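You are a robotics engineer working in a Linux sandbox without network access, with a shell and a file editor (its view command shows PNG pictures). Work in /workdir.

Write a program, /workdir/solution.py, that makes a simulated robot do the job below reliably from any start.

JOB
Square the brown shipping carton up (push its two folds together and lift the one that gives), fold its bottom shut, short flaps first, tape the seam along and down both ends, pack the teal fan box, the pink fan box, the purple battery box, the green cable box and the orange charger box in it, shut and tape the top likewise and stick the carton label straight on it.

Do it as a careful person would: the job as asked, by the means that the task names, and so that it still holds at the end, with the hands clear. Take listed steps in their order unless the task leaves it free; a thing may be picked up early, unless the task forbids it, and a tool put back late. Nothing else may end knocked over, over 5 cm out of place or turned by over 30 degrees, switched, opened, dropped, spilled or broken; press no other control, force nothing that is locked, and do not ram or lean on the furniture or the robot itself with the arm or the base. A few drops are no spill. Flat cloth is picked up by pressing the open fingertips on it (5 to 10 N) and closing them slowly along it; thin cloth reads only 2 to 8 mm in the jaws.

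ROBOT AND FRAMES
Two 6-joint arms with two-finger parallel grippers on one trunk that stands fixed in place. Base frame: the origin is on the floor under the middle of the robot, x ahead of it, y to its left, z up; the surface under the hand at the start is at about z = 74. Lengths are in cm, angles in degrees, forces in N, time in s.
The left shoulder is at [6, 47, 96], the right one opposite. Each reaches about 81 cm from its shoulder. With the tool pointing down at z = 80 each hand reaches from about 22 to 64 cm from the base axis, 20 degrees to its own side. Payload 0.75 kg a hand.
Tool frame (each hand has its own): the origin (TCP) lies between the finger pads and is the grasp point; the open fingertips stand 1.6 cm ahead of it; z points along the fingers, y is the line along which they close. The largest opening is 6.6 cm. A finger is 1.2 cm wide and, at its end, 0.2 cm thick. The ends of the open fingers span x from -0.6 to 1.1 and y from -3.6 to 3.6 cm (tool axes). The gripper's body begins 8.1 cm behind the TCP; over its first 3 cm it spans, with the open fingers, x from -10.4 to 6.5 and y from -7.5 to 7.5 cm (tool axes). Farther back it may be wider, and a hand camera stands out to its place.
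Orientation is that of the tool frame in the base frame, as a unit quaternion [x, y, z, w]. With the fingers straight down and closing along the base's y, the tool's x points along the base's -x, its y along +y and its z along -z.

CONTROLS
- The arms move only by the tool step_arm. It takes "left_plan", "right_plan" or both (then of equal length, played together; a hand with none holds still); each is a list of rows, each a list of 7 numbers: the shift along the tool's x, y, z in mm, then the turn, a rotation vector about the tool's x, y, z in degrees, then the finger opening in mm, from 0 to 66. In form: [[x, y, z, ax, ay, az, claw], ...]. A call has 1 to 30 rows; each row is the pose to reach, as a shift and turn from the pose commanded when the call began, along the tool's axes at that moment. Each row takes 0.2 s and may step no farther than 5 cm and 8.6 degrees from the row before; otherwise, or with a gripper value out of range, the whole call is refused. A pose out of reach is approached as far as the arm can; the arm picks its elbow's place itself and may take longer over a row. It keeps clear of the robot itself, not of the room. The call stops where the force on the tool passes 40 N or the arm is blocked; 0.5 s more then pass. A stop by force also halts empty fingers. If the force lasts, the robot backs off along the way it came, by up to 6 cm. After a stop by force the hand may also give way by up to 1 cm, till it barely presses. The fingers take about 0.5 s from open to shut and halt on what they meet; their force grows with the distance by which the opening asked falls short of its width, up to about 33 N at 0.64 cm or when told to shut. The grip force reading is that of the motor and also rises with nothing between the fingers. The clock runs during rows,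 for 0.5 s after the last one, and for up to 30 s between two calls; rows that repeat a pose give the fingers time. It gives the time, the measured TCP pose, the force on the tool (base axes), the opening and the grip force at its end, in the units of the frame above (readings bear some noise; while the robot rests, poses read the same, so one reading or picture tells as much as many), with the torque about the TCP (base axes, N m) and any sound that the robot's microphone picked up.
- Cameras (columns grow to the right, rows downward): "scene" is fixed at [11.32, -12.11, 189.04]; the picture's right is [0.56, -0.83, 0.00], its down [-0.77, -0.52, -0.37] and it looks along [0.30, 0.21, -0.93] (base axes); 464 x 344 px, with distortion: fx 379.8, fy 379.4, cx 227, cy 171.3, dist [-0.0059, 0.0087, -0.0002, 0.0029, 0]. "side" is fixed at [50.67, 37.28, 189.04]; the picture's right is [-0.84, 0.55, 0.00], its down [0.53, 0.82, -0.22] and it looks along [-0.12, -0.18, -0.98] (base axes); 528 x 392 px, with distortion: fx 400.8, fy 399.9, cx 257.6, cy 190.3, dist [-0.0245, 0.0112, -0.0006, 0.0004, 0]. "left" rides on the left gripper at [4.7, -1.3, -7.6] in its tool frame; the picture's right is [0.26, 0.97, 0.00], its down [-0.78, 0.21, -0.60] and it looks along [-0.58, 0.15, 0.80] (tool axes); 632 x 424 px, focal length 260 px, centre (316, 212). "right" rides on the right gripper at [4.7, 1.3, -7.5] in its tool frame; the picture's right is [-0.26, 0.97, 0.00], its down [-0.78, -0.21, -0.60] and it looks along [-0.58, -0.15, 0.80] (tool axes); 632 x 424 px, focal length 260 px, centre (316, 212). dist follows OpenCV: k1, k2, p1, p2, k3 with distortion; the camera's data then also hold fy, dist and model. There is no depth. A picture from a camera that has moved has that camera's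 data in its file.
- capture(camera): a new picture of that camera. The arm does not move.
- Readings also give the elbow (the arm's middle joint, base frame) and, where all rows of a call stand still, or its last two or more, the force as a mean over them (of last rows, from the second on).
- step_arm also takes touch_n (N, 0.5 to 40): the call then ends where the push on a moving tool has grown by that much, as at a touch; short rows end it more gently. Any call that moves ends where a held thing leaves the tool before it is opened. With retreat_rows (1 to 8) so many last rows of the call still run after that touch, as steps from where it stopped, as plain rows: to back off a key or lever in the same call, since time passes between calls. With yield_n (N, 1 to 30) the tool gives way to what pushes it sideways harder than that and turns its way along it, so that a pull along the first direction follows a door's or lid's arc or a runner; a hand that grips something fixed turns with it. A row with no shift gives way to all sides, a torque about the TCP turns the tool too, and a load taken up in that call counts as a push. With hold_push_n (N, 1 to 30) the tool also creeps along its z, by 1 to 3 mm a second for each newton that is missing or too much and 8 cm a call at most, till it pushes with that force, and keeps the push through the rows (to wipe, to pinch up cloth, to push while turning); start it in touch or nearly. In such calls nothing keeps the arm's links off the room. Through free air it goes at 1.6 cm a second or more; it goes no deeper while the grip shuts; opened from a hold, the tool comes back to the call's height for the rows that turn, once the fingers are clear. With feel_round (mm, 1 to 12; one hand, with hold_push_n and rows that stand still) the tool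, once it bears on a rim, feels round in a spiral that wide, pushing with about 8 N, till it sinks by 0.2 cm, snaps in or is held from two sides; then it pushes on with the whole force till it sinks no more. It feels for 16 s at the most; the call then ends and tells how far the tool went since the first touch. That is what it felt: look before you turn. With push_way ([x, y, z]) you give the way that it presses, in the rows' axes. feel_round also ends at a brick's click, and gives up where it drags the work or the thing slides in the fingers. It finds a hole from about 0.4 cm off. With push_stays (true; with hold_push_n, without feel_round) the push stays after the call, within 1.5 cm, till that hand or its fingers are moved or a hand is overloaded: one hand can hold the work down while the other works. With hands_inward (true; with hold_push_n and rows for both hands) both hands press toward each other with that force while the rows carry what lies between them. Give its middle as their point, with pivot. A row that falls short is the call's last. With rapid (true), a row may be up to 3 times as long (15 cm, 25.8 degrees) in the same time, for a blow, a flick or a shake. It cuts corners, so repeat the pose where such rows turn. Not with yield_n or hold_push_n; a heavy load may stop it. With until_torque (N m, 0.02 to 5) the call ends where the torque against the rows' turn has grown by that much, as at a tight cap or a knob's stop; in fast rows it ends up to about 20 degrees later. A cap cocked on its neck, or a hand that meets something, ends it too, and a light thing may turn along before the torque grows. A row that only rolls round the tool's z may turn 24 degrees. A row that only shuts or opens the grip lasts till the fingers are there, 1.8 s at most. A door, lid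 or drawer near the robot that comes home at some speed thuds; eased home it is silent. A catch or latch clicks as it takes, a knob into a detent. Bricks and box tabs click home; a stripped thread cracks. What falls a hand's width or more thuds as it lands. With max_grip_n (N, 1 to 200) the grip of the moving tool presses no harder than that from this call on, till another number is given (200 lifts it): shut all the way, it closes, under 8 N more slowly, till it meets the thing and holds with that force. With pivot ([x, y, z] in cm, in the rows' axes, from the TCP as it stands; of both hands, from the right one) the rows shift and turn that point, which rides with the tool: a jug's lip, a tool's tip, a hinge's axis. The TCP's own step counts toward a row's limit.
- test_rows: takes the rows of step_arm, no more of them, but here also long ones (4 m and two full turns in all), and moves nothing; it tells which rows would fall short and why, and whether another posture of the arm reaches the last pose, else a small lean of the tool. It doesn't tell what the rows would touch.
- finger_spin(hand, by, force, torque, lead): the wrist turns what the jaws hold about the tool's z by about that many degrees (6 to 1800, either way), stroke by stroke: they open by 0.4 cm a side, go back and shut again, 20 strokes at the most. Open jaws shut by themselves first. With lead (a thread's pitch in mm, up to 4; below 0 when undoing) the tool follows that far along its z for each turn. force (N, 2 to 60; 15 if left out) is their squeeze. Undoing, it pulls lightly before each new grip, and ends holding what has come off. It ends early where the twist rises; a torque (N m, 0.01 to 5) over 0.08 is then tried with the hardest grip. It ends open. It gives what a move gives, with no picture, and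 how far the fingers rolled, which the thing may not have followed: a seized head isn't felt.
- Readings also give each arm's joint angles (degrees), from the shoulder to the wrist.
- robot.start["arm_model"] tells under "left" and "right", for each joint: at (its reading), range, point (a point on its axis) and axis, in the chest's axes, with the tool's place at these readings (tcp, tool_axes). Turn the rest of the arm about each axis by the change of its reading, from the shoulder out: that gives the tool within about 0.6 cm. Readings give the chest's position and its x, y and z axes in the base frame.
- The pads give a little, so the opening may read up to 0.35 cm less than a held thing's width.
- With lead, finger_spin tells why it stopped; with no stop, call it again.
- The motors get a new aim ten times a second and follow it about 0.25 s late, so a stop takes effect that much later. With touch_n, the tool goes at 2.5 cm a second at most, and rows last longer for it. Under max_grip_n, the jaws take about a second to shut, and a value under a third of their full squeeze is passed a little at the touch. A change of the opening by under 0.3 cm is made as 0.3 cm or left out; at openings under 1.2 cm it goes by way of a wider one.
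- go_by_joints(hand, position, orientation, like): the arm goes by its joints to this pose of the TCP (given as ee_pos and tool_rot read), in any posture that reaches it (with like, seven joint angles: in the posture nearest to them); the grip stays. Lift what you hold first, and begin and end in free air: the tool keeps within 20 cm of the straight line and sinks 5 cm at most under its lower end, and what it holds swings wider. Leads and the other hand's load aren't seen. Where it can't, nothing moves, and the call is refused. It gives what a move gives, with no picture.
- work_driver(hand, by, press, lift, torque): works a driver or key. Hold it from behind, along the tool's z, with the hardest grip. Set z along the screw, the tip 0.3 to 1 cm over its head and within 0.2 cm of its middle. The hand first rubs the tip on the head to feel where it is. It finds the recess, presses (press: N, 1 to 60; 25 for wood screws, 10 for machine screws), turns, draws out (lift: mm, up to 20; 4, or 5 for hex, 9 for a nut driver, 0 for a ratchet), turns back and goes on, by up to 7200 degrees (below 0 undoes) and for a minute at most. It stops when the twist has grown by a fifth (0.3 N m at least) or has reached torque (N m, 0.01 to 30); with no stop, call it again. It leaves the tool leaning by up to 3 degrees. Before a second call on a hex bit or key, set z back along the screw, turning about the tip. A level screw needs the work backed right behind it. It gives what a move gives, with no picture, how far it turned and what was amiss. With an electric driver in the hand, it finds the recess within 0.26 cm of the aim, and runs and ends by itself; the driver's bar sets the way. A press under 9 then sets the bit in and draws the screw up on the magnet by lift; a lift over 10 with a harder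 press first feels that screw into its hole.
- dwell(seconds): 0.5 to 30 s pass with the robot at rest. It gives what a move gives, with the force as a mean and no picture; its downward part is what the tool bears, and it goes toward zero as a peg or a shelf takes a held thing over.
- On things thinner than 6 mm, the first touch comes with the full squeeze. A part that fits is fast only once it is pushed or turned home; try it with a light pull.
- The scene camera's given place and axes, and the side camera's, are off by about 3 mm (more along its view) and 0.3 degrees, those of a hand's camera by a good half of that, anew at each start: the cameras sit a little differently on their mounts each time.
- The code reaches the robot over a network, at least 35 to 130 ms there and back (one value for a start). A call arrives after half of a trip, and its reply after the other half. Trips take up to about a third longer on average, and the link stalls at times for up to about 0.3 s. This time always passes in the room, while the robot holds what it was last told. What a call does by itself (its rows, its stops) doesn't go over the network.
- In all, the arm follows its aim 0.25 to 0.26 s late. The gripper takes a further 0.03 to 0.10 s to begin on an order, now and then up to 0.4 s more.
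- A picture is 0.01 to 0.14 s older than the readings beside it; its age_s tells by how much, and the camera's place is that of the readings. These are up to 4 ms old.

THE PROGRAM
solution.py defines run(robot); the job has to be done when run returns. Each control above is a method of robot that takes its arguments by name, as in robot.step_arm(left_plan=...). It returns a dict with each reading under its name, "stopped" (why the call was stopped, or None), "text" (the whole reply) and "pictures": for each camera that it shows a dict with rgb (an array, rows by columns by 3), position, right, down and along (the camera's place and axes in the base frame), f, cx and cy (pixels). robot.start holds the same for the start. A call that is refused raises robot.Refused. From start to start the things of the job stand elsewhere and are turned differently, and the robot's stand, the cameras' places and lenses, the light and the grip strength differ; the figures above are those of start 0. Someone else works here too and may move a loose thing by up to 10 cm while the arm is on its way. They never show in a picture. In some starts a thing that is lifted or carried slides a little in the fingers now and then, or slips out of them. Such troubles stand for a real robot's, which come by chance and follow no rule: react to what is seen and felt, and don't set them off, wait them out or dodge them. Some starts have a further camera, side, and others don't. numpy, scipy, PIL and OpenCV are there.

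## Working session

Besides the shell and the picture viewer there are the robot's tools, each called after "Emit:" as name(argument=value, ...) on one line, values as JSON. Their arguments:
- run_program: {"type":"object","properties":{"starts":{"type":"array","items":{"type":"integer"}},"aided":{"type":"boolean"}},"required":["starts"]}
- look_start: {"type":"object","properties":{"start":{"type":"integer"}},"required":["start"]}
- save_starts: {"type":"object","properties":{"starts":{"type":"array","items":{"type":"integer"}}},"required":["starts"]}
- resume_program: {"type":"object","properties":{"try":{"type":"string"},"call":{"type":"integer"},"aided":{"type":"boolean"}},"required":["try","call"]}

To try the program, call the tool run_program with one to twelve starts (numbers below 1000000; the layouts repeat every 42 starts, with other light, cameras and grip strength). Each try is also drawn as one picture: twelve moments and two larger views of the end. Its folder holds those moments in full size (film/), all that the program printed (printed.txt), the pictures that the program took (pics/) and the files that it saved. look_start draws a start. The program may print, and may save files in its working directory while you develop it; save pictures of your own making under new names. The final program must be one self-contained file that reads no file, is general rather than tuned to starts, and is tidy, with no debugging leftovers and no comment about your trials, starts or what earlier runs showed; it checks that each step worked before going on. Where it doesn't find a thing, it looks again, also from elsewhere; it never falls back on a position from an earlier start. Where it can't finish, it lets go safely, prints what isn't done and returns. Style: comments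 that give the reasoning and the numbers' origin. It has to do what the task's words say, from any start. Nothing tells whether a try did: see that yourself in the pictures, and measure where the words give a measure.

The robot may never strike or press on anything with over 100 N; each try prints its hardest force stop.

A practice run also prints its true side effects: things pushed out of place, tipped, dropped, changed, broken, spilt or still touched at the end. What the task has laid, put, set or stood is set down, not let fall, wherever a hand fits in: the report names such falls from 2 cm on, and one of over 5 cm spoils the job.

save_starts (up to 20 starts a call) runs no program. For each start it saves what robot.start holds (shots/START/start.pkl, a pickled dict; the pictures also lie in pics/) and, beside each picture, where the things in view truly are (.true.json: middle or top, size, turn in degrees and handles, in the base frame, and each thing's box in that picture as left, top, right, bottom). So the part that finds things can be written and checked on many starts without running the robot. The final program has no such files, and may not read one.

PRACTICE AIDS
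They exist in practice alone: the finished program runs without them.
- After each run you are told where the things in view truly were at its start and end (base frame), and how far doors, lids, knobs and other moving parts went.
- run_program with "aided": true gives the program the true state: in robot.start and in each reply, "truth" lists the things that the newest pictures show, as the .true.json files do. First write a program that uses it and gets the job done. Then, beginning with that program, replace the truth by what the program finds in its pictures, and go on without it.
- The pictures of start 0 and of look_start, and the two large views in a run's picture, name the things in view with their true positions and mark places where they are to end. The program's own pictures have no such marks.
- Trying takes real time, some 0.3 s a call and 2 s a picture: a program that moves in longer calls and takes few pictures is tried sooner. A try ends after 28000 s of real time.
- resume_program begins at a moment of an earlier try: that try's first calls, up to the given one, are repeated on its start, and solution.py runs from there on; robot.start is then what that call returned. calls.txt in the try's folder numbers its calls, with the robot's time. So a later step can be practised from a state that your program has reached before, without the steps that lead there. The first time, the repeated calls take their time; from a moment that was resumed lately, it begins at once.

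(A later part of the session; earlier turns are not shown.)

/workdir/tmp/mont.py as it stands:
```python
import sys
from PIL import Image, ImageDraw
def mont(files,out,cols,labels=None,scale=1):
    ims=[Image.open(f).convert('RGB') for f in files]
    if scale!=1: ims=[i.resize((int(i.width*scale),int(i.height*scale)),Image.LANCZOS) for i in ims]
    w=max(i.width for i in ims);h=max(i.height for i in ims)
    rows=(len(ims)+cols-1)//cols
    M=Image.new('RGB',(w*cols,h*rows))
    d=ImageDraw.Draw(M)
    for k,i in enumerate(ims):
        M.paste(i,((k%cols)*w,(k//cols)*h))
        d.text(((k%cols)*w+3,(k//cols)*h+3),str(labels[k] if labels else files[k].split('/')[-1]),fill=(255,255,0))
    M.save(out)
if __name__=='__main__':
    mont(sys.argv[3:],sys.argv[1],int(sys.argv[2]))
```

View /workdir/tmp/m1.png

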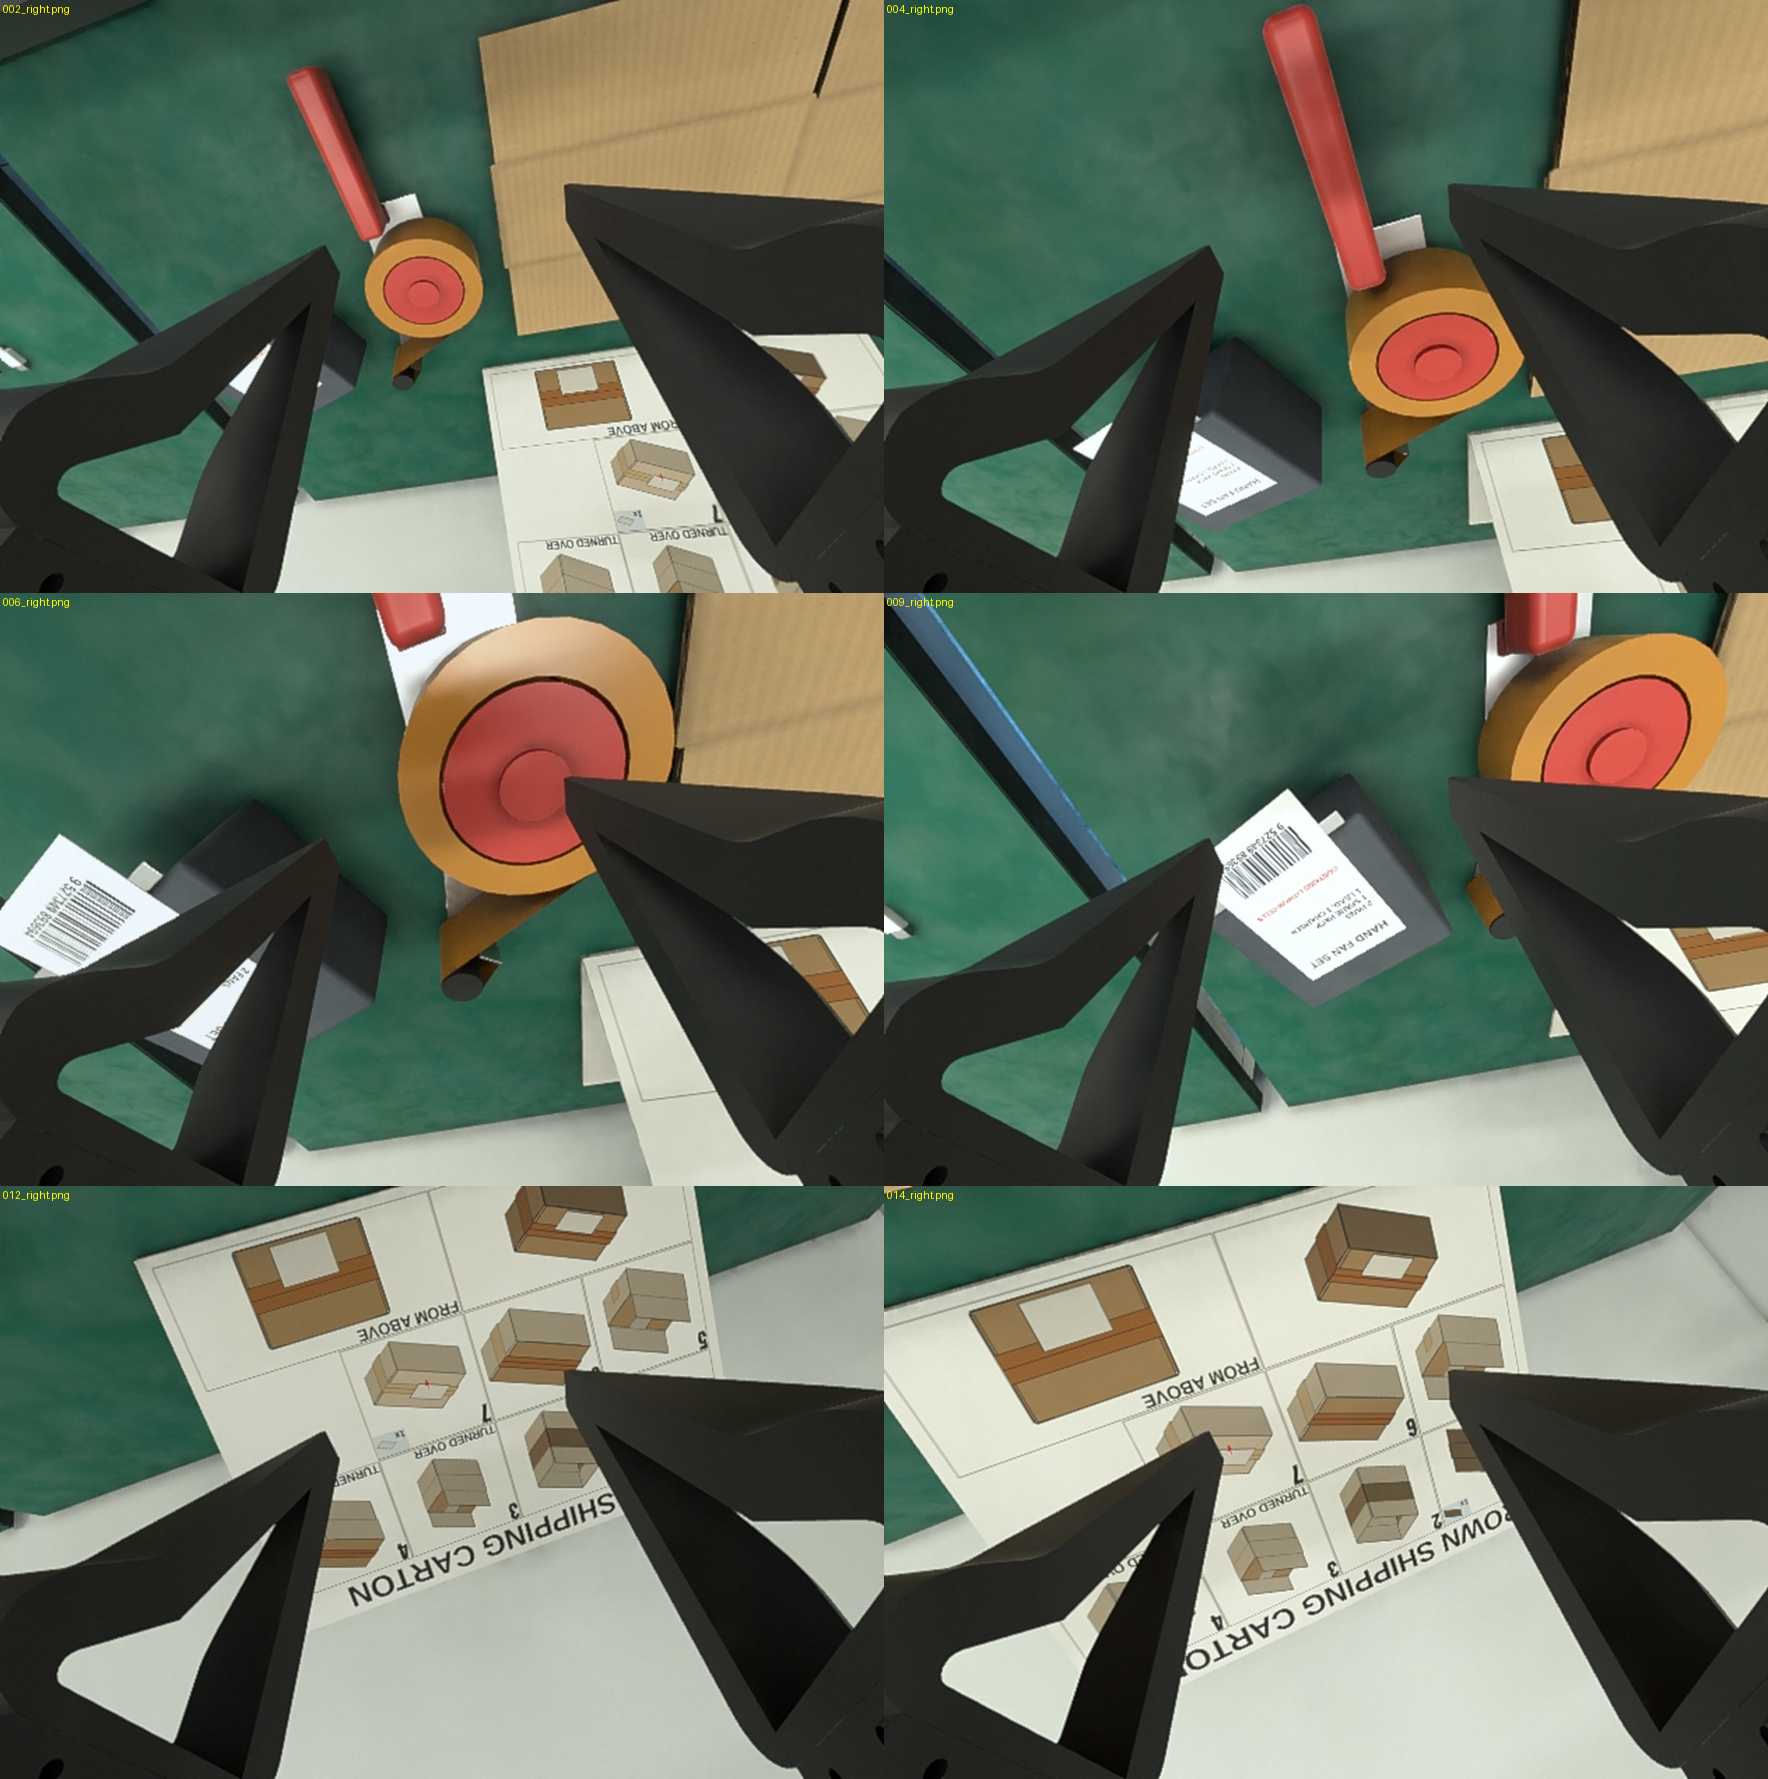

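Emit:
save_starts(starts=[42,43,44,45,46,47,48,49,50,51,52,53,54,55,56,57,58,59,60,61])

```text
shots/42: start.pkl, pics/000_scene.true.json, pics/000_right.true.json, pics/000_left.true.json, pics/000_side.true.json
shots/43: start.pkl, pics/000_scene.true.json, pics/000_right.true.json, pics/000_left.true.json, pics/000_side.true.json
shots/44: start.pkl, pics/000_scene.true.json, pics/000_right.true.json, pics/000_left.true.json, pics/000_side.true.json
shots/45: start.pkl, pics/000_scene.true.json, pics/000_right.true.json, pics/000_left.true.json, pics/000_side.true.json
shots/46: start.pkl, pics/000_scene.true.json, pics/000_right.true.json, pics/000_left.true.json, pics/000_side.true.json
shots/47: start.pkl, pics/000_scene.true.json, pics/000_right.true.json, pics/000_left.true.json, pics/000_side.true.json
shots/48: start.pkl, pics/000_scene.true.json, pics/000_right.true.json, pics/000_left.true.json, pics/000_side.true.json
shots/49: start.pkl, pics/000_scene.true.json, pics/000_right.true.json, pics/000_left.true.json, pics/000_side.true.json
shots/50: start.pkl, pics/000_scene.true.json, pics/000_right.true.json, pics/000_left.true.json, pics/000_side.true.json
shots/51: start.pkl, pics/000_scene.true.json, pics/000_right.true.json, pics/000_left.true.json, pics/000_side.true.json
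shots/52: start.pkl, pics/000_scene.true.json, pics/000_right.true.json, pics/000_left.true.json, pics/000_side.true.json
shots/53: start.pkl, pics/000_scene.true.json, pics/000_right.true.json, pics/000_left.true.json, pics/000_side.true.json
shots/54: start.pkl, pics/000_scene.true.json, pics/000_right.true.json, pics/000_left.true.json, pics/000_side.true.json
shots/55: start.pkl, pics/000_scene.true.json, pics/000_right.true.json, pics/000_left.true.json, pics/000_side.true.json
shots/56: start.pkl, pics/000_scene.true.json, pics/000_right.true.json, pics/000_left.true.json, pics/000_side.true.json
shots/57: start.pkl, pics/000_scene.true.json, pics/000_right.true.json, pics/000_left.true.json, pics/000_side.true.json
shots/58: start.pkl, pics/000_scene.true.json, pics/000_right.true.json, pics/000_left.true.json, pics/000_side.true.json
shots/59: start.pkl, pics/000_scene.true.json, pics/000_right.true.json, pics/000_left.true.json, pics/000_side.true.json
shots/60: start.pkl, pics/000_scene.true.json, pics/000_right.true.json, pics/000_left.true.json, pics/000_side.true.json
shots/61: start.pkl, pics/000_scene.true.json, pics/000_right.true.json, pics/000_left.true.json, pics/000_side.true.json
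```

```bash
cd /workdir; python3 - <<'E'
import pickle,numpy as np
for s in range(62):
    d=pickle.load(open(f'shots/{s}/start.pkl','rb'))
    P=d['pictures']
    print(s,'sc',P['scene']['position'].round(),'sd',P['side']['position'].round() if 'side' in P else None,'L',np.round(d['left_ee_pos']),'R',np.round(d['right_ee_pos']),np.round(d['right_tool_rot'],1),d['chest position'], d['arm_model']['right']['point'][1])
E
```

```text
0 sc [ 11. -12. 189.] sd [ 51.  37. 189.] L [ 28.  39. 107.] R [28.  4. 98.] [-0.  1. -0. -0.] [0.01, 0.01, 96.0] [6.0, -47.0, 0.0]
1 sc [   2. -119.  121.] sd [ -2. -11. 219.] L [ 43.  41. 101.] R [ 29.   2. 100.] [-0.  1. -0. -0.] [0.01, -0.01, 96.0] [6.0, -47.0, 0.0]
2 sc [-35. -92. 146.] sd [ 18.  -9. 187.] L [ 32.  48. 101.] R [29.  1. 98.] [-0.  1. -0. -0.] [-0.0, -0.0, 96.01] [6.0, -47.0, 0.0]
3 sc [ 70. -85. 110.] sd [ 14.  39. 184.] L [ 31.  37. 101.] R [ 29.  -1. 105.] [-0.  1. -0. -0.] [0.01, 0.0, 95.99] [6.0, -47.0, 0.0]
4 sc [-14. -74. 127.] sd [  2.  11. 187.] L [ 34.  46. 103.] R [35.  0. 98.] [-0.  1. -0. -0.] [0.01, 0.01, 96.0] [6.0, -47.0, 0.0]
5 sc [  30. -119.  138.] sd [  4.   6. 186.] L [ 36.  38. 104.] R [35.  1. 98.] [-0.  1. -0. -0.] [-0.0, -0.01, 96.0] [6.0, -47.0, 0.0]
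6 sc [ 70. -77. 127.] sd [  6.  -6. 188.] L [ 39.  43. 110.] R [29.  4. 98.] [-0.  1. -0. -0.] [0.01, 0.0, 96.01] [6.0, -47.0, 0.0]
7 sc [ 26. -92. 111.] sd [ 18.   1. 190.] L [ 34.  36. 110.] R [29.  3. 98.] [-0.  1. -0. -0.] [0.0, -0.01, 96.0] [6.0, -47.0, 0.0]
8 sc [ 29. -86. 124.] sd [ 11.  12. 188.] L [ 35.  42. 108.] R [28.  4. 98.] [-0.  1. -0. -0.] [0.01, 0.01, 96.0] [6.0, -47.0, 0.0]
9 sc [ 44. -91. 122.] sd [-13.   1. 220.] L [ 37.  39. 107.] R [35. -0. 98.] [-0.  1. -0. -0.] [0.01, 0.01, 96.0] [6.0, -47.0, 0.0]
10 sc [  69. -117.  118.] sd [-11. -54. 145.] L [ 40.  42. 100.] R [35.  0. 98.] [-0.  1. -0. -0.] [-0.0, -0.01, 96.0] [6.0, -47.0, 0.0]
11 sc [  75. -117.  144.] sd [  6.  25. 186.] L [ 34.  47. 101.] R [ 40. -47. 104.] [-0.  1.  0. -0.] [-0.01, 0.01, 95.99] [6.0, -47.0, 0.0]
12 sc [-11. -73. 125.] sd [ 18.  10. 189.] L [ 31.  38. 102.] R [ 29.   1. 101.] [-0.  1. -0. -0.] [0.01, 0.01, 95.99] [6.0, -47.0, 0.0]
13 sc [ 77. -79. 125.] sd [  0. -48. 173.] L [ 33.  48. 109.] R [29.  3. 98.] [-0.  1. -0. -0.] [0.0, -0.01, 96.01] [6.0, -47.0, 0.0]
14 sc [ 29. -85. 110.] sd [ 16.   8. 190.] L [ 34.  41. 107.] R [29.  1. 98.] [-0.  1. -0. -0.] [0.0, 0.0, 96.0] [6.0, -47.0, 0.0]
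15 sc [-26. -64. 130.] sd [ 12.   7. 189.] L [ 39.  42. 108.] R [ 40. -47. 104.] [ 0.  1.  0. -0.] [0.01, -0.0, 96.01] [6.0, -47.0, 0.0]
16 sc [ 21. -84. 111.] sd [ 13.   4. 189.] L [ 34.  46. 101.] R [29.  4. 98.] [-0.  1. -0. -0.] [0.01, -0.01, 95.99] [6.0, -47.0, 0.0]
17 sc [  77. -125.  113.] sd [  5.   6. 192.] L [ 38.  41. 104.] R [29.  2. 98.] [-0.  1. -0. -0.] [0.0, 0.01, 96.0] [6.0, -47.0, 0.0]
18 sc [  71. -115.  145.] sd [  2.  42. 223.] L [ 32.  38. 103.] R [ 29.   1. 100.] [-0.  1. -0. -0.] [0.01, 0.01, 96.01] [6.0, -47.0, 0.0]
19 sc [  25. -130.  123.] sd [ 13.   8. 192.] L [ 31.  47. 105.] R [29.  2. 98.] [-0.  1. -0. -0.] [0.01, 0.0, 96.01] [6.0, -47.0, 0.0]
20 sc [ 26. -93. 120.] sd [ 18.   2. 190.] L [ 30.  32. 105.] R [29.  3. 98.] [-0.  1. -0. -0.] [-0.01, -0.01, 95.99] [6.0, -47.0, 0.0]
21 sc [ 68. -78. 121.] sd [ 19.  11. 190.] L [ 40.  43. 103.] R [29.  2. 98.] [-0.  1. -0. -0.] [-0.02, -0.01, 96.03] [6.0, -47.0, 0.0]
22 sc [ 12. -79. 132.] sd [  2.  -7. 220.] L [ 35.  46. 102.] R [ 29.   2. 100.] [-0.  1. -0. -0.] [0.02, 0.0, 96.01] [6.0, -47.0, 0.0]
23 sc [ 21. -77. 114.] sd [ 12.   6. 184.] L [ 38.  45. 101.] R [35.  1. 97.] [-0.  1. -0. -0.] [0.02, -0.01, 96.0] [6.0, -47.0, 0.0]
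24 sc [ -3.  -3. 219.] sd [ 68.   2. 186.] L [ 31.  49. 102.] R [35.  1. 98.] [-0.  1. -0. -0.] [-0.01, -0.0, 96.02] [6.0, -47.0, 0.0]
25 sc [ 22.  -4. 194.] sd [ 82.  51. 175.] L [ 36.  36. 106.] R [ 29.   2. 100.] [-0.  1. -0. -0.] [-0.01, 0.01, 96.0] [6.0, -47.0, 0.0]
26 sc [-107. -141.  181.] sd [ 13.   8. 186.] L [ 37.  46. 107.] R [35. -1. 98.] [-0.  1. -0. -0.] [0.01, 0.01, 95.99] [6.0, -47.0, 0.0]
27 sc [ 31. -84. 132.] sd [  7.   2. 190.] L [ 34.  36. 108.] R [29.  1. 98.] [-0.  1. -0. -0.] [-0.01, 0.0, 96.0] [6.0, -47.0, 0.0]
28 sc [ 19. -89. 123.] sd [  9.  -1. 191.] L [ 32.  48. 103.] R [29.  2. 98.] [-0.  1. -0. -0.] [-0.0, 0.01, 96.02] [6.0, -47.0, 0.0]
29 sc [ 38. -78. 127.] sd [ 22. -15. 185.] L [ 34.  38. 110.] R [29.  2. 98.] [-0.  1. -0. -0.] [0.0, 0.0, 96.01] [6.0, -47.0, 0.0]
30 sc [  35. -114.  120.] sd [ 28.   2. 187.] L [ 34.  42. 101.] R [29.  1. 98.] [-0.  1. -0. -0.] [0.02, -0.01, 96.01] [6.0, -47.0, 0.0]
31 sc [ 55.  16. 192.] sd [ -65. -109.  179.] L [ 35.  34. 108.] R [ 29.  -1. 104.] [-0.  1. -0. -0.] [0.0, -0.02, 95.99] [6.0, -47.0, 0.0]
32 sc [  -3. -123.  114.] sd [ 57.  12. 189.] L [ 36.  41. 104.] R [29.  3. 98.] [-0.  1. -0. -0.] [-0.01, 0.01, 96.01] [6.0, -47.0, 0.0]
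33 sc [  5. -79. 129.] sd [ -1.  21. 223.] L [ 30.  35. 107.] R [28.  4. 98.] [-0.  1. -0. -0.] [-0.0, 0.01, 96.02] [6.0, -47.0, 0.0]
34 sc [   4. -115.  136.] sd [ 13.   2. 189.] L [ 36.  41. 109.] R [29.  4. 98.] [-0.  1. -0. -0.] [0.02, -0.0, 96.01] [6.0, -47.0, 0.0]
35 sc [ 14.   3. 188.] sd [ 56. -49. 170.] L [ 33.  41. 108.] R [28.  4. 98.] [-0.  1. -0. -0.] [-0.02, -0.01, 96.01] [6.0, -47.0, 0.0]
36 sc [ -32. -103.  142.] sd [  9. -18. 187.] L [ 28.  40. 108.] R [ 40. -47. 104.] [ 0.  1.  0. -0.] [-0.02, 0.0, 95.98] [6.0, -47.0, 0.0]
37 sc [ 43. -95. 122.] sd [ -7.  14. 221.] L [ 39.  45. 110.] R [29.  3. 98.] [-0.  1. -0. -0.] [0.02, -0.0, 95.99] [6.0, -47.0, 0.0]
38 sc [ 22. -84. 126.] sd [ 56.  13. 190.] L [ 32.  31. 102.] R [35. -1. 98.] [-0.  1. -0. -0.] [0.01, -0.01, 96.0] [6.0, -47.0, 0.0]
39 sc [ 12.   4. 196.] sd [ 66.  -1. 230.] L [ 39.  45. 107.] R [29.  2. 98.] [-0.  1. -0. -0.] [0.01, 0.0, 96.0] [6.0, -47.0, 0.0]
40 sc [ 18. -86. 121.] sd [  4.  20. 185.] L [ 36.  45. 101.] R [29.  3. 98.] [-0.  1. -0. -0.] [0.02, -0.0, 96.0] [6.0, -47.0, 0.0]
41 sc [ 31. -84. 127.] sd [ 27.  12. 190.] L [ 43.  41. 101.] R [29.  4. 98.] [-0.  1. -0. -0.] [-0.01, 0.01, 96.02] [6.0, -47.0, 0.0]
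42 sc [ -4.  14. 186.] sd [ 71. -11. 186.] L [ 31.  49. 103.] R [ 29.   1. 104.] [-0.  1. -0. -0.] [0.01, 0.02, 95.99] [6.0, -47.0, 0.0]
43 sc [  5. -82. 119.] sd [ -6.  18. 219.] L [ 33.  34. 109.] R [ 29.   1. 101.] [-0.  1. -0. -0.] [-0.01, 0.01, 96.02] [6.0, -47.0, 0.0]
44 sc [-23. -61. 131.] sd [ 13.  20. 186.] L [ 34.  48. 106.] R [ 29.   3. 100.] [-0.  1. -0. -0.] [-0.01, 0.01, 96.0] [6.0, -47.0, 0.0]
45 sc [  1. -77. 130.] sd [ 13.   8. 189.] L [ 37.  41. 104.] R [35. -1. 98.] [-0.  1. -0. -0.] [-0.0, 0.01, 95.99] [6.0, -47.0, 0.0]
46 sc [  23. -120.  141.] sd [  2.  -2. 187.] L [ 27.  41. 105.] R [ 40. -47. 104.] [ 0.  1. -0. -0.] [-0.01, 0.0, 95.98] [6.0, -47.0, 0.0]
47 sc [ 17.   0. 189.] sd [ 64.  17. 224.] L [ 30.  47. 104.] R [29.  4. 98.] [-0.  1. -0. -0.] [-0.01, 0.0, 96.01] [6.0, -47.0, 0.0]
48 sc [ 52. -86. 121.] sd [ -1.  46. 217.] L [ 33.  34. 103.] R [29.  3. 98.] [-0.  1. -0. -0.] [0.02, 0.01, 96.0] [6.0, -47.0, 0.0]
49 sc [ -13. -110.  140.] sd [ 13.  12. 189.] L [ 26.  37. 108.] R [ 29.   1. 101.] [-0.  1. -0. -0.] [0.03, 0.01, 96.01] [6.0, -47.0, 0.0]
50 sc [ 71. -84. 114.] sd [ 17.   9. 189.] L [ 33.  36. 108.] R [29.  2. 98.] [-0.  1. -0. -0.] [0.01, 0.01, 96.0] [6.0, -47.0, 0.0]
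51 sc [ 50. -94. 107.] sd [-27. -59. 194.] L [ 35.  48. 102.] R [29.  2. 98.] [-0.  1. -0. -0.] [0.0, 0.02, 96.01] [6.0, -47.0, 0.0]
52 sc [ 18. -83. 111.] sd [ 17.  17. 188.] L [ 31.  37. 102.] R [35.  1. 98.] [-0.  1. -0. -0.] [0.0, -0.0, 96.0] [6.0, -47.0, 0.0]
53 sc [ 30. -91. 115.] sd [ 16. -17. 188.] L [ 32.  48. 102.] R [29.  2. 98.] [-0.  1. -0. -0.] [-0.02, 0.01, 95.99] [6.0, -47.0, 0.0]
54 sc [ 60. -84. 122.] sd [ -7.  37. 215.] L [ 32.  33. 107.] R [29.  3. 98.] [-0.  1. -0. -0.] [-0.0, -0.0, 95.98] [6.0, -47.0, 0.0]
55 sc [  0. -85. 120.] sd [ 13. -14. 190.] L [ 30.  46. 108.] R [ 40. -47. 104.] [ 0.  1. -0. -0.] [-0.01, -0.0, 95.99] [6.0, -47.0, 0.0]
56 sc [-103. -140.  182.] sd [  5.  12. 187.] L [ 32.  42. 110.] R [35.  1. 98.] [-0.  1. -0. -0.] [0.01, 0.0, 96.01] [6.0, -47.0, 0.0]
57 sc [-60. -76. 142.] sd [  4.  13. 187.] L [ 31.  35. 106.] R [29.  3. 98.] [-0.  1. -0. -0.] [0.01, 0.01, 96.0] [6.0, -47.0, 0.0]
58 sc [ 78. -75. 118.] sd [  6.  10. 223.] L [ 31.  45. 107.] R [35.  1. 98.] [-0.  1. -0. -0.] [0.0, 0.01, 96.0] [6.0, -47.0, 0.0]
59 sc [  9. -87. 132.] sd [  7. -18. 189.] L [ 31.  35. 104.] R [ 40. -47. 104.] [ 0.  1.  0. -0.] [-0.02, -0.01, 96.0] [6.0, -47.0, 0.0]
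60 sc [ 19. -94. 110.] sd [  5.  -3. 189.] L [ 31.  49. 106.] R [ 40. -47. 104.] [ 0.  1. -0. -0.] [0.0, -0.01, 96.0] [6.0, -47.0, 0.0]
61 sc [-39. -60. 125.] sd [  7.  -5. 190.] L [ 30.  40. 106.] R [29.  2. 98.] [-0.  1. -0. -0.] [0.0, 0.01, 95.99] [6.0, -47.0, 0.0]
```

```bash
cd /workdir; cat > lib.py <<'E'
import numpy as np, time, json, pickle
from scipy.spatial.transform import Rotation as Rot
from PIL import Image
np.set_printoptions(precision=2,suppress=True,linewidth=200)
X,Y,Z=np.eye(3)
def vec(*a): return np.array(a,float)
def unit(v):
    v=np.array(v,float); return v/np.linalg.norm(v)
def rot(axis,deg): return Rot.from_rotvec(unit(axis)*np.radians(deg)).as_matrix()
def rotvec(R): return np.degrees(Rot.from_matrix(R).as_rotvec())
def frame(z,x=None,y=None):
    z=unit(z)
    if x is not None:
        x=np.array(x,float); x=unit(x-z*(x@z)); y=np.cross(z,x)
    else:
        y=np.array(y,float); y=unit(y-z*(y@z)); x=np.cross(y,z)
    return np.column_stack([x,y,z])
DOWN=frame(-Z,y=Y)
SIDE={'left':-1,'right':1}
LIM=np.array([[-175,175],[-104,70],[2,178],[-175,175],[-105,126],[-175,175]],float)
RC=np.column_stack([-Z,Y,X])
UP,UPOFF,FORE,HAND=30.594,11.31,30.0,20.0
def shoulder(h): return vec(6,-47*SIDE[h],96)
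def fk(h,q,all=False):
    s=SIDE[h]
    R=rot(Z,s*q[0]); e=shoulder(h)+R@rot(Y,q[1]+UPOFF)@Z*UP
    R=R@rot(Y,q[1]+q[2]-90); w=e+R@X*FORE
    R=R@rot(X,s*q[3])@rot(Y,q[4])@rot(X,s*q[5])
    if all: return e,w,w+R@X*HAND,R@RC
    return w+R@X*HAND,R@RC
def ik(h,p,R):
    s=SIDE[h]; w=np.array(p)-R[:,2]*HAND-shoulder(h)
    r=np.hypot(w[0],w[1]); d=np.hypot(r,w[2])
    if d>=UP+FORE or d<5: return []
    psi=np.degrees(np.arctan2(w[1],w[0]))
    up=np.arctan2(w[2],r)+np.arccos((UP**2+d*d-FORE**2)/(2*UP*d))
    q1=90-np.degrees(up)-UPOFF
    fp=np.degrees(np.arctan2(w[2]-UP*np.sin(up),r-UP*np.cos(up)))
    q2=90-q1-fp
    M=(rot(Z,psi)@rot(Y,-fp)).T@R@RC.T
    b=np.degrees(np.arccos(np.clip(M[0,0],-1,1)))
    a=np.degrees(np.arctan2(M[1,0],-M[2,0])); c=np.degrees(np.arctan2(M[0,1],M[0,2]))
    wrap=lambda x:(x+180)%360-180
    return [vec(s*psi,q1,q2,s*a,b,s*c),vec(s*psi,q1,q2,s*wrap(a+180),-b,s*wrap(c+180))]
def margin(q): return float(np.min(np.minimum(q-LIM[:,0],LIM[:,1]-q)))
def cam_axes(h):
    s=SIDE[h]
    C=np.column_stack([[-0.26*s,0.97,0],[-0.78,-0.21*s,-0.6],[-0.58,-0.15*s,0.8]])
    u,_,vt=np.linalg.svd(C); return u@vt, vec(4.7,1.3*s,-7.55)
def look_pose(h,cam,target,down=X,pix=(316,110)):
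    C,o=cam_axes(h)
    ray=unit([pix[0]-316,pix[1]-212,260])
    R=frame(np.array(target,float)-cam,y=down)@frame(ray,y=Y).T@C.T
    return np.array(cam,float)-R@o,R
def interp(a,b,t):
    return a[0]+(b[0]-a[0])*t, a[1]@Rot.from_rotvec(Rot.from_matrix(a[1].T@b[1]).as_rotvec()*t).as_matrix()
class Bot:
    def __init__(s,robot):
        s.r=robot; s.last=robot.start; s.cmd={}; s.claw={}; s.n=0; s.truth=robot.start.get('truth',[])
        if 'left_ee_pos' not in s.last: s.last=robot.dwell(seconds=0.5); s.n+=1
        for h in SIDE:
            s.cmd[h]=s.pose(h); s.claw[h]=s.last[h+'_opening']*10
            if s.last[h+'_grasp_force']>5 : s.claw[h]=0
    def pose(s,h):
        return np.array(s.last[h+'_ee_pos'],float),Rot.from_quat(s.last[h+'_tool_rot']).as_matrix()
    def q(s,h): return np.delete(s.last[h+'_joint angles'],2)
    def force(s,h): return np.array(s.last[h+'_ft_force'])
    def report(s,hands,tag=''):
        for h in hands:
            q,Q=s.pose(h); p,R=s.cmd[h]
            print(f"#{s.n} t={s.last['clock']} {tag} {h[0]} p",q,'err',q-p,rotvec(Q@R.T).round(1),'F',s.force(h),'M',s.last[h+'_moment'],'op',s.last[h+'_opening'],s.last[h+'_grasp_force'],'q',s.q(h).round(),s.last['stopped'] or '',s.last.get('sound',''))
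    def play(s,paths,tag='',sync=False,**kw):
        """paths: hand -> list of (p,R,claw), one per row"""
        n=max(len(v) for v in paths.values())
        for k in range(0,n,30):
            plans={};ends={}
            for h,path in paths.items():
                path=(list(path)+[path[-1]]*n)[:n][k:k+30]
                p0,R0=s.cmd[h]
                plans[h+'_plan']=[[*map(float,R0.T@(p-p0)*10),*map(float,rotvec(R0.T@R)),float(c)] for p,R,c in path]
                ends[h]=path[-1]
            s.last=s.r.step_arm(**plans,**kw); s.n+=1
            s.truth=s.last.get('truth',s.truth)
            for h,(p,R,c) in ends.items(): s.cmd[h]=(np.array(p,float),R); s.claw[h]=c
            s.report(paths,tag)
            extra=[k for k in s.last if k not in KNOWN and not k.endswith("tool's z of")]
            if extra: print('   ',{k:s.last[k] for k in extra})
            if s.last['stopped'] or sync:
                for h in paths: s.cmd[h]=s.pose(h)
            if s.last['stopped']: break
        return s.last
    def move(s,step=3.0,turn=7.0,hold=0,tag='',left=None,right=None,**kw):
        """left/right: (p,R,claw) or a list of them (equal lengths), straight lines between"""
        goals={h:(g if isinstance(g,list) else [g]) for h,g in (('left',left),('right',right)) if g is not None}
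        paths={h:[] for h in goals}; cur={h:(*s.cmd[h],s.claw[h]) for h in goals}
        for i in range(max(len(g) for g in goals.values())):
            nxt={}
            n=1
            for h,g in goals.items():
                w=g[min(i,len(g)-1)]; w=tuple(w)+(None,)*(3-len(w))
                nxt[h]=tuple(cur[h][j] if w[j] is None else (np.array(w[j],float) if j<2 else w[j]) for j in range(3))
                n=max(n,int(np.ceil(np.linalg.norm(nxt[h][0]-cur[h][0])/step-1e-6)),int(np.ceil(np.linalg.norm(rotvec(cur[h][1].T@nxt[h][1]))/turn-1e-6)))
            for h in goals:
                paths[h]+=[(*interp(cur[h],nxt[h],k/n),nxt[h][2]) for k in range(1,n+1)]
            cur=nxt
        for h in paths: paths[h]+=[paths[h][-1]]*hold
        return s.play(paths,tag,**kw)
    def grip(s,h,c,**kw):
        return s.play({h:[(*s.cmd[h],c)]},'grip',**kw)
    def joints(s,h,p,R,like=None):
        kw={} if like is None else {'like':[float(v) for v in np.insert(like,2,0)]}
        s.last=s.r.go_by_joints(hand=h,position=[float(v) for v in p],orientation=[float(v) for v in Rot.from_matrix(R).as_quat()],**kw); s.n+=1
        s.cmd[h]=(np.array(p,float),R); s.report([h],'joints')
    def dwell(s,t):
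        s.last=s.r.dwell(seconds=t); s.n+=1; s.truth=s.last.get('truth',s.truth); s.report(SIDE,'dwell')
    def shot(s,*cams,name=None):
        out={}
        for c in cams:
            r=s.r.capture(camera=c); s.n+=1; s.truth=r.get('truth',s.truth); out[c]=r['pictures'][c]
            if name:
                Image.fromarray(out[c]['rgb']).save(f'{name}_{c}.png')
                pickle.dump({'pic':out[c],'truth':s.truth,'last':{k:v for k,v in s.last.items() if k not in('pictures','truth')}},open(f'{name}_{c}.pkl','wb'))
        return out
    def thing(s,name):
        for t in s.truth:
            if t['name'].endswith(name): return t
    def show(s,*names):
        for t in s.truth:
            if any(n in t['name'] for n in names):
                print('    T',t['name'].replace('brown shipping ',''),{k:v for k,v in t.items() if k not in('name','moves','shut_open','box','size')})
    def flaps(s):
        out=[]
        for t in s.truth:
            if 'now' in t: out.append(t['name'].replace('brown shipping carton ','')+f" {t['now']:.0f}")
            elif t['name']=='brown shipping carton': out.append(f"C {t['centre']} yaw {t['yaw']} tilt {t['tilt']}")
        print('    T',' | '.join(sorted(out)))
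KNOWN={'stopped','text','clock','chest position','chest axes','truth','pictures'}|{h+'_'+k for h in SIDE for k in('ee_pos','tool_rot','ft_force','moment','opening','grasp_force','joint angles','elbow','mean force')}
def project(pic,P):
    d=np.atleast_2d(P)-pic['position']
    z=d@pic['along']; x=d@pic['right']/z; y=d@pic['down']/z
    if 'dist' in pic:
        k1,k2,p1,p2,k3=pic['dist']; r=x*x+y*y; g=1+r*(k1+r*(k2+r*k3))
        x,y=x*g+2*p1*x*y+p2*(r+2*x*x),y*g+p1*(r+2*y*y)+2*p2*x*y
    return np.column_stack([pic['f']*x+pic['cx'],pic.get('fy',pic['f'])*y+pic['cy']])
def ray(pic,u,v):
    x=(u-pic['cx'])/pic['f']; y=(v-pic['cy'])/pic.get('fy',pic['f'])
    return unit(x*np.array(pic['right'])+y*np.array(pic['down'])+np.array(pic['along']))
def on_plane(pic,u,v,z):
    d=ray(pic,u,v); return pic['position']+d*(z-pic['position'][2])/d[2]
def rectify(pic,o,a,b,na,nb,res):
    import cv2
    i,j=np.meshgrid(np.arange(na),np.arange(nb))
    P=o+i.reshape(-1,1)*res*a+j.reshape(-1,1)*res*b
    uv=project(pic,P).astype(np.float32).reshape(nb,na,2)
    return cv2.remap(pic['rgb'],uv[...,0],uv[...,1],cv2.INTER_CUBIC)
E
python3 - <<'E'
import sys; sys.path.insert(0,'/workdir')
from lib import *
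d=pickle.load(open('/workdir/shots/0/start.pkl','rb'))
for h in SIDE:
    q=np.delete(d[h+'_joint angles'],2); p,R=fk(h,q); print(p,d[h+'_ee_pos'],Rot.from_matrix(R).as_quat(),ik(h,p,R))
q=vec(10,20,50,30,40,60)
for h in SIDE: print(ik(h,*fk(h,q)))
for cam,t in [((52,-25,88),(52,-25,77)),((44,-22,100),(42,-22,77)),((50,0,105),(68,2,88))]:
    p,R=look_pose('right',vec(*cam),vec(*t)); print(p,R[:,2],ik('right',p,R))
E
cat > solution.py <<'E'
import sys
sys.path.insert(0,'/workdir')
from lib import *
def run(robot):
    b=Bot(robot)
    b.move(right=([35,-15,100],DOWN,66))
    for k,(cam,t) in enumerate([((35,-22,100),(39,-22,77)),((46,-24,92),(51,-25,77)),((45,-17,90),(51,-25,77)),((24,-24,92),(30,-24,77))]):
        p,R=look_pose('right',vec(*cam),vec(*t)); b.move(right=(p,R)); b.shot('right',name=f'g{k}')
    b.move(right=([35,-15,104],DOWN,66))
    p,R=look_pose('right',vec(42,0,101),vec(67,2,86)); b.move(right=(p,R)); b.shot('right',name='board')
    b.move(right=([35,-15,104],DOWN,66))
    # take the gun by the handle, from above
    R=rot(Z,2)@DOWN
    b.move(right=([34,-23.8,88],R,50))
    b.move(right=([34,-23.8,77.0],R,50),step=1.5)
    b.shot('right',name='at')
    b.grip('right',0)
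    b.shot('right',name='shut'); b.show('gun')
    b.move(right=([34,-23.8,80],R),step=0.7);b.shot('right','side',name='lift1'); b.show('gun')
    b.move(right=([34,-23.8,92],R),step=1.5);b.shot('right','side',name='lift2'); b.show('gun')
    b.dwell(3); b.show('gun')
E
```

```text
[ 27.75  39.43 106.63] [27.74, 39.42, 106.65] [ 0.    1.    0.   -0.01] [array([ 19.1, -24. , 112.5,   0.1,  92.2,  19. ]), array([  19.1,  -24. ,  112.5, -179.9,  -92.2, -161. ])]
[28.47  4.51 97.56] [28.47, 4.46, 97.6] [-0.    1.   -0.01 -0.  ] [array([ 66.4,  54.9,  17.2,   0.1, 108.9,  66.2]), array([  66.4,   54.9,   17.2, -179.9, -108.9, -113.8])]
[array([10., 20., 50., 30., 40., 60.]), array([  10.,   20.,   50., -150.,  -40., -120.])]
[array([10., 20., 50., 30., 40., 60.]), array([  10.,   20.,   50., -150.,  -40., -120.])]
[ 54.71 -25.06  79.43] [-0.26 -0.   -0.96] [array([22.16, 60.55, 42.55,  5.58, 91.15,  6.62]), array([  22.16,   60.55,   42.55, -174.42,  -91.15, -173.38])]
[ 45.96 -22.06  91.23] [-0.35 -0.   -0.94] [array([28.05, 39.25, 61.21,  9.33, 97.55, 12.85]), array([  28.05,   39.25,   61.21, -170.67,  -97.55, -167.15])]
[ 58.08   0.4  101.08] [ 0.52  0.1  -0.85] []
```

Emit:
run_program(starts=[0], aided=true)

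```text
start 0: the program ran to its end; ended at 30 s after 25 calls; force stops 0; side effects: set gun is still touched; picture: runs/006_start0/film.png
truly, at the start (base frame, cm): brown shipping carton middle [40.9, 17.8, 74.2], turned -93.0 degrees; teal fan box middle [38.7, 37.8, 77.3], turned -7.0 degrees; brown shipping carton inside top [36.4, 18.0, 83.3], turned -93.0 degrees; pink fan box middle [48.0, 48.9, 77.3], turned 175.0 degrees; purple battery box middle [23.4, 54.9, 75.2], turned -101.0 degrees; green cable box middle [45.5, 59.1, 75.2], turned 5.0 degrees; orange charger box middle [31.3, 58.6, 75.7], turned -82.0 degrees; carton label middle [45.5, -39.3, 81.5], turned -68.0 degrees; brown shipping carton back bottom flap middle [30.4, 0.3, 75.2], turned to 0.0 degrees (shut 90.0, open 0.0); brown shipping carton back wall middle [40.0, -0.2, 75.2], turned to 178.0 degrees (shut 90.0, open 0.0); brown shipping carton front bottom flap middle [31.3, 18.2, 74.2], turned to 0.0 degrees (shut 90.0, open 0.0); brown shipping carton left bottom flap middle [31.8, 21.7, 74.9], turned to 0.0 degrees (shut 90.0, open 0.0); brown shipping carton back top flap middle [49.6, -0.7, 75.2], turned to 0.0 degrees (shut 90.0, open 0.0); brown shipping carton left wall middle [41.1, 21.3, 74.9], turned to 2.0 degrees (shut 90.0, open 0.0); brown shipping carton front top flap middle [50.5, 17.3, 74.2], turned to 0.0 degrees (shut 90.0, open 0.0); red tape gun middle [39.1, -21.9, 76.9], turned 2.0 degrees
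truly, at the end (base frame, cm): brown shipping carton middle [40.9, 17.8, 74.2], turned -93.0 degrees; teal fan box middle [38.7, 37.8, 77.3], turned -7.0 degrees; brown shipping carton inside top [36.4, 18.0, 83.3], turned -93.0 degrees; pink fan box middle [48.0, 48.9, 77.3], turned 175.0 degrees; purple battery box middle [23.4, 54.9, 75.2], turned -101.0 degrees; green cable box middle [45.5, 59.1, 75.2], turned 5.0 degrees; orange charger box middle [31.3, 58.6, 75.7], turned -82.0 degrees; carton label middle [45.5, -39.3, 81.5], turned -68.0 degrees; red tape gun middle [37.0, -22.4, 86.4], turned 2.0 degrees; label feeder middle [47.9, -38.4, 77.7], turned -68.0 degrees; brown shipping carton right bottom flap middle [30.6, -3.3, 74.5], turned to -0.0 degrees (shut 90.0, open 0.0); brown shipping carton right wall middle [39.8, -3.7, 74.5], turned to 2.0 degrees (shut 90.0, open 0.0); brown shipping carton back bottom flap middle [30.4, 0.3, 75.2], turned to 0.0 degrees (shut 90.0, open 0.0); brown shipping carton back wall middle [40.0, -0.2, 75.2], turned to 178.0 degrees (shut 90.0, open 0.0); brown shipping carton back top flap middle [49.6, -0.7, 75.2], turned to 0.0 degrees (shut 90.0, open 0.0); brown shipping carton left bottom flap middle [31.8, 21.7, 74.9], turned to 0.0 degrees (shut 90.0, open 0.0)
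truly, parts that move: brown shipping carton back bottom flap turns from 90 (shut) to 0 (open) degrees: 0 at the start, 0 to 0 on the way, 0 at the end; brown shipping carton back wall turns from 90 (shut) to 0 (open) degrees: 178 at the start, 178 to 178 on the way, 178 at the end; brown shipping carton front bottom flap turns from 90 (shut) to 0 (open) degrees: 0 at the start, 0 to 0 on the way, 0 at the end; brown shipping carton left bottom flap turns from 90 (shut) to 0 (open) degrees: 0 at the start, 0 to 0 on the way, 0 at the end; brown shipping carton back top flap turns from 90 (shut) to 0 (open) degrees: 0 at the start, 0 to 0 on the way, 0 at the end; brown shipping carton left wall turns from 90 (shut) to 0 (open) degrees: 2 at the start, 2 to 2 on the way, 2 at the end; brown shipping carton front top flap turns from 90 (shut) to 0 (open) degrees: 0 at the start, 0 to 0 on the way, 0 at the end; brown shipping carton right wall turns from 90 (shut) to 0 (open) degrees: 2 at the start, 2 to 2 on the way, 2 at the end
 0.26 -0.01] [1.2 0.6 0.3] F [-6.  -4.7  0.9] M [0.12, 0.0, 0.03] op 6.6 0.1 q [ 41.  52.  56. -27.  90.  28.]  
#8 t=9.1  r p [ 29.8  -23.94  84.87] err [ 0.1   0.12 -0.18] [ 0.   0.5 -0.3] F [ 2.8  3.4 -1.7] M [-0.06, 0.01, 0.02] op 6.6 0.0 q [ 47.   7. 126.  -7.  44.  37.]  
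#10 t=11.4  r p [ 34.84 -15.47 104.07] err [-0.16 -0.47  0.07] [ 0.6  0.  -0. ] F [-3.3 -4.3 -1.9] M [-0.04, -0.08, 0.03] op 6.6 0.1 q [47. 13. 77.  0. 90. 47.]  
#11 t=13.6  r p [50.67 -0.14 98.99] err [-0.06 -0.36  0.1 ] [ 0.   0.9 -0.2] F [-4.8 -7.2 -0.5] M [-0.04, 0.1, -0.09] op 6.6 0.0 q [ 55.  43.  48. -35.  62.  53.]  
#13 t=16.0  r p [ 35.15 -14.88 103.45] err [ 0.15  0.12 -0.55] [ 0.2 -0.   0. ] F [3.8 4.8 1.5] M [0.06, -0.15, -0.03] op 6.6 0.1 q [48. 15. 76.  0. 90. 48.]  
#14 t=17.9  r p [ 33.94 -23.54  88.41] err [-0.06  0.26  0.41] [ 0.9 -0.2 -0.3] F [1.1 0.6 1.8] M [-0.05, 0.05, 0.02] op 5.01 0.1 q [ 40.  10. 113.   1.  57.  37.]  
#15 t=20.1  r p [ 34.11 -23.34  77.5 ] err [0.11 0.46 0.5 ] [ 1.2 -0.3 -0.2] F [0.6 0.9 2.7] M [-0.07, 0.06, 0.06] op 5.01 0.1 q [ 40.  24. 117.   1.  38.  37.]  
#17 t=21.3 grip r p [ 34.12 -23.33  77.45] err [0.12 0.47 0.45] [ 1.3 -0.4 -0.1] F [ 2.3  2.2 10. ] M [-0.3, 0.28, -0.01] op 2.18 32.5 q [ 40.  24. 117.   1.  37.  37.]  
    T red tape gun {'centre': [39.1, -21.9, 76.9], 'yaw': 2.0, 'tilt': 0, 'foot_top_z': [74.0, 79.8], 'handles': [[29.8, -24.0, 76.9]]}
#19 t=23.1  r p [ 33.55 -23.84  79.11] err [-0.45 -0.04 -0.89] [-0.   1.  -0.1] F [ 2.9  3.4 -7.6] M [-0.03, 0.12, 0.01] op 2.17 32.7 q [ 40.  22. 117.   1.  42.  37.]  
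    T red tape gun {'centre': [38.5, -22.5, 78.1], 'yaw': 1.0, 'tilt': 5, 'foot_top_z': [73.9, 82.3], 'handles': [[29.2, -24.4, 78.9]]}
#22 t=25.6  r p [ 33.38 -24.    90.73] err [-0.62 -0.2  -1.27] [-0.5  1.6 -0.2] F [-0.2  1.2 -7.9] M [0.0, 0.13, -0.05] op 2.18 33.1 q [ 40.   8. 111.   1.  63.  37.]  
    T red tape gun {'centre': [36.9, -22.5, 86.3], 'yaw': 1.0, 'tilt': 44, 'foot_top_z': [73.5, 99.1], 'handles': [[30.3, -24.4, 92.8]]}
#25 t=29.6 dwell l p [ 27.77  39.42 106.63] err [ 0.03  0.   -0.02] [ 0.1 -0.  -0. ] F [-0.1  0.1  0.3] M [-0.03, 0.04, 0.03] op 6.6 0.1 q [ 19. -24. 112.   0.  92.  19.]  
#25 t=29.6 dwell r p [ 33.42 -24.    90.92] err [-0.58 -0.2  -1.08] [-0.4  1.5 -0.2] F [ 0.5  1.4 -7.5] M [-0.01, 0.15, 0.05] op 2.17 32.8 q [ 40.   7. 111.   1.  63.  37.]  
    T red tape gun {'centre': [37.0, -22.4, 86.4], 'yaw': 2.0, 'tilt': 44, 'foot_top_z': [73.5, 99.3], 'handles': [[30.4, -24.3, 92.9]]}
```

```bash
cd /workdir; head -12 runs/006_start0/printed.txt; python3 -c "
import sys; sys.path.insert(0,'tmp')
from mont import mont
mont([f'runs/006_start0/{s}_right.png' for s in ['g0','g1','g2','g3','board','shut']],'tmp/m1.png',2,scale=1.4)
"
```

```text
#1 t=2.0  r p [ 35.01 -14.97  99.53] err [ 0.01  0.03 -0.47] [-0.2  0.6 -0.3] F [4.6 4.1 1.1] M [-0.12, 0.06, 0.0] op 6.6 0.0 q [48. 15. 82.  0. 83. 48.]  
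#2 t=3.4  r p [ 39.12 -22.03  92.6 ] err [-0.02  0.03  0.58] [ 0.9 -0.6 -0.3] F [ 0.7 -0.3  1.7] M [-0.11, 0.07, 0.0] op 6.6 0.1 q [35. 17. 93.  4. 73. 20.]  
#4 t=5.1  r p [ 50.71 -24.58  84.75] err [-0.57 -0.03  0.  ] [ 0.9  1.  -0.1] F [-5.8 -2.9  0.7] M [-0.03, 0.11, -0.05] op 6.6 0.0 q [28. 36. 78. -4. 66. 15.]  
#6 t=6.7  r p [ 50.21 -20.45  84.08] err [-0.45  0.26 -0.01] [1.2 0.6 0.3] F [-6.  -4.7  0.9] M [0.12, 0.0, 0.03] op 6.6 0.1 q [ 41.  52.  56. -27.  90.  28.]  
#8 t=9.1  r p [ 29.8  -23.94  84.87] err [ 0.1   0.12 -0.18] [ 0.   0.5 -0.3] F [ 2.8  3.4 -1.7] M [-0.06, 0.01, 0.02] op 6.6 0.0 q [ 47.   7. 126.  -7.  44.  37.]  
#10 t=11.4  r p [ 34.84 -15.47 104.07] err [-0.16 -0.47  0.07] [ 0.6  0.  -0. ] F [-3.3 -4.3 -1.9] M [-0.04, -0.08, 0.03] op 6.6 0.1 q [47. 13. 77.  0. 90. 47.]  
#11 t=13.6  r p [50.67 -0.14 98.99] err [-0.06 -0.36  0.1 ] [ 0.   0.9 -0.2] F [-4.8 -7.2 -0.5] M [-0.04, 0.1, -0.09] op 6.6 0.0 q [ 55.  43.  48. -35.  62.  53.]  
#13 t=16.0  r p [ 35.15 -14.88 103.45] err [ 0.15  0.12 -0.55] [ 0.2 -0.   0. ] F [3.8 4.8 1.5] M [0.06, -0.15, -0.03] op 6.6 0.1 q [48. 15. 76.  0. 90. 48.]  
#14 t=17.9  r p [ 33.94 -23.54  88.41] err [-0.06  0.26  0.41] [ 0.9 -0.2 -0.3] F [1.1 0.6 1.8] M [-0.05, 0.05, 0.02] op 5.01 0.1 q [ 40.  10. 113.   1.  57.  37.]  
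#15 t=20.1  r p [ 34.11 -23.34  77.5 ] err [0.11 0.46 0.5 ] [ 1.2 -0.3 -0.2] F [0.6 0.9 2.7] M [-0.07, 0.06, 0.06] op 5.01 0.1 q [ 40.  24. 117.   1.  38.  37.]  
#17 t=21.3 grip r p [ 34.12 -23.33  77.45] err [0.12 0.47 0.45] [ 1.3 -0.4 -0.1] F [ 2.3  2.2 10. ] M [-0.3, 0.28, -0.01] op 2.18 32.5 q [ 40.  24. 117.   1.  37.  37.]  
    T red tape gun {'centre': [39.1, -21.9, 76.9], 'yaw': 2.0, 'tilt': 0, 'foot_top_z': [74.0, 79.8], 'handles': [[29.8, -24.0, 76.9]]}
```

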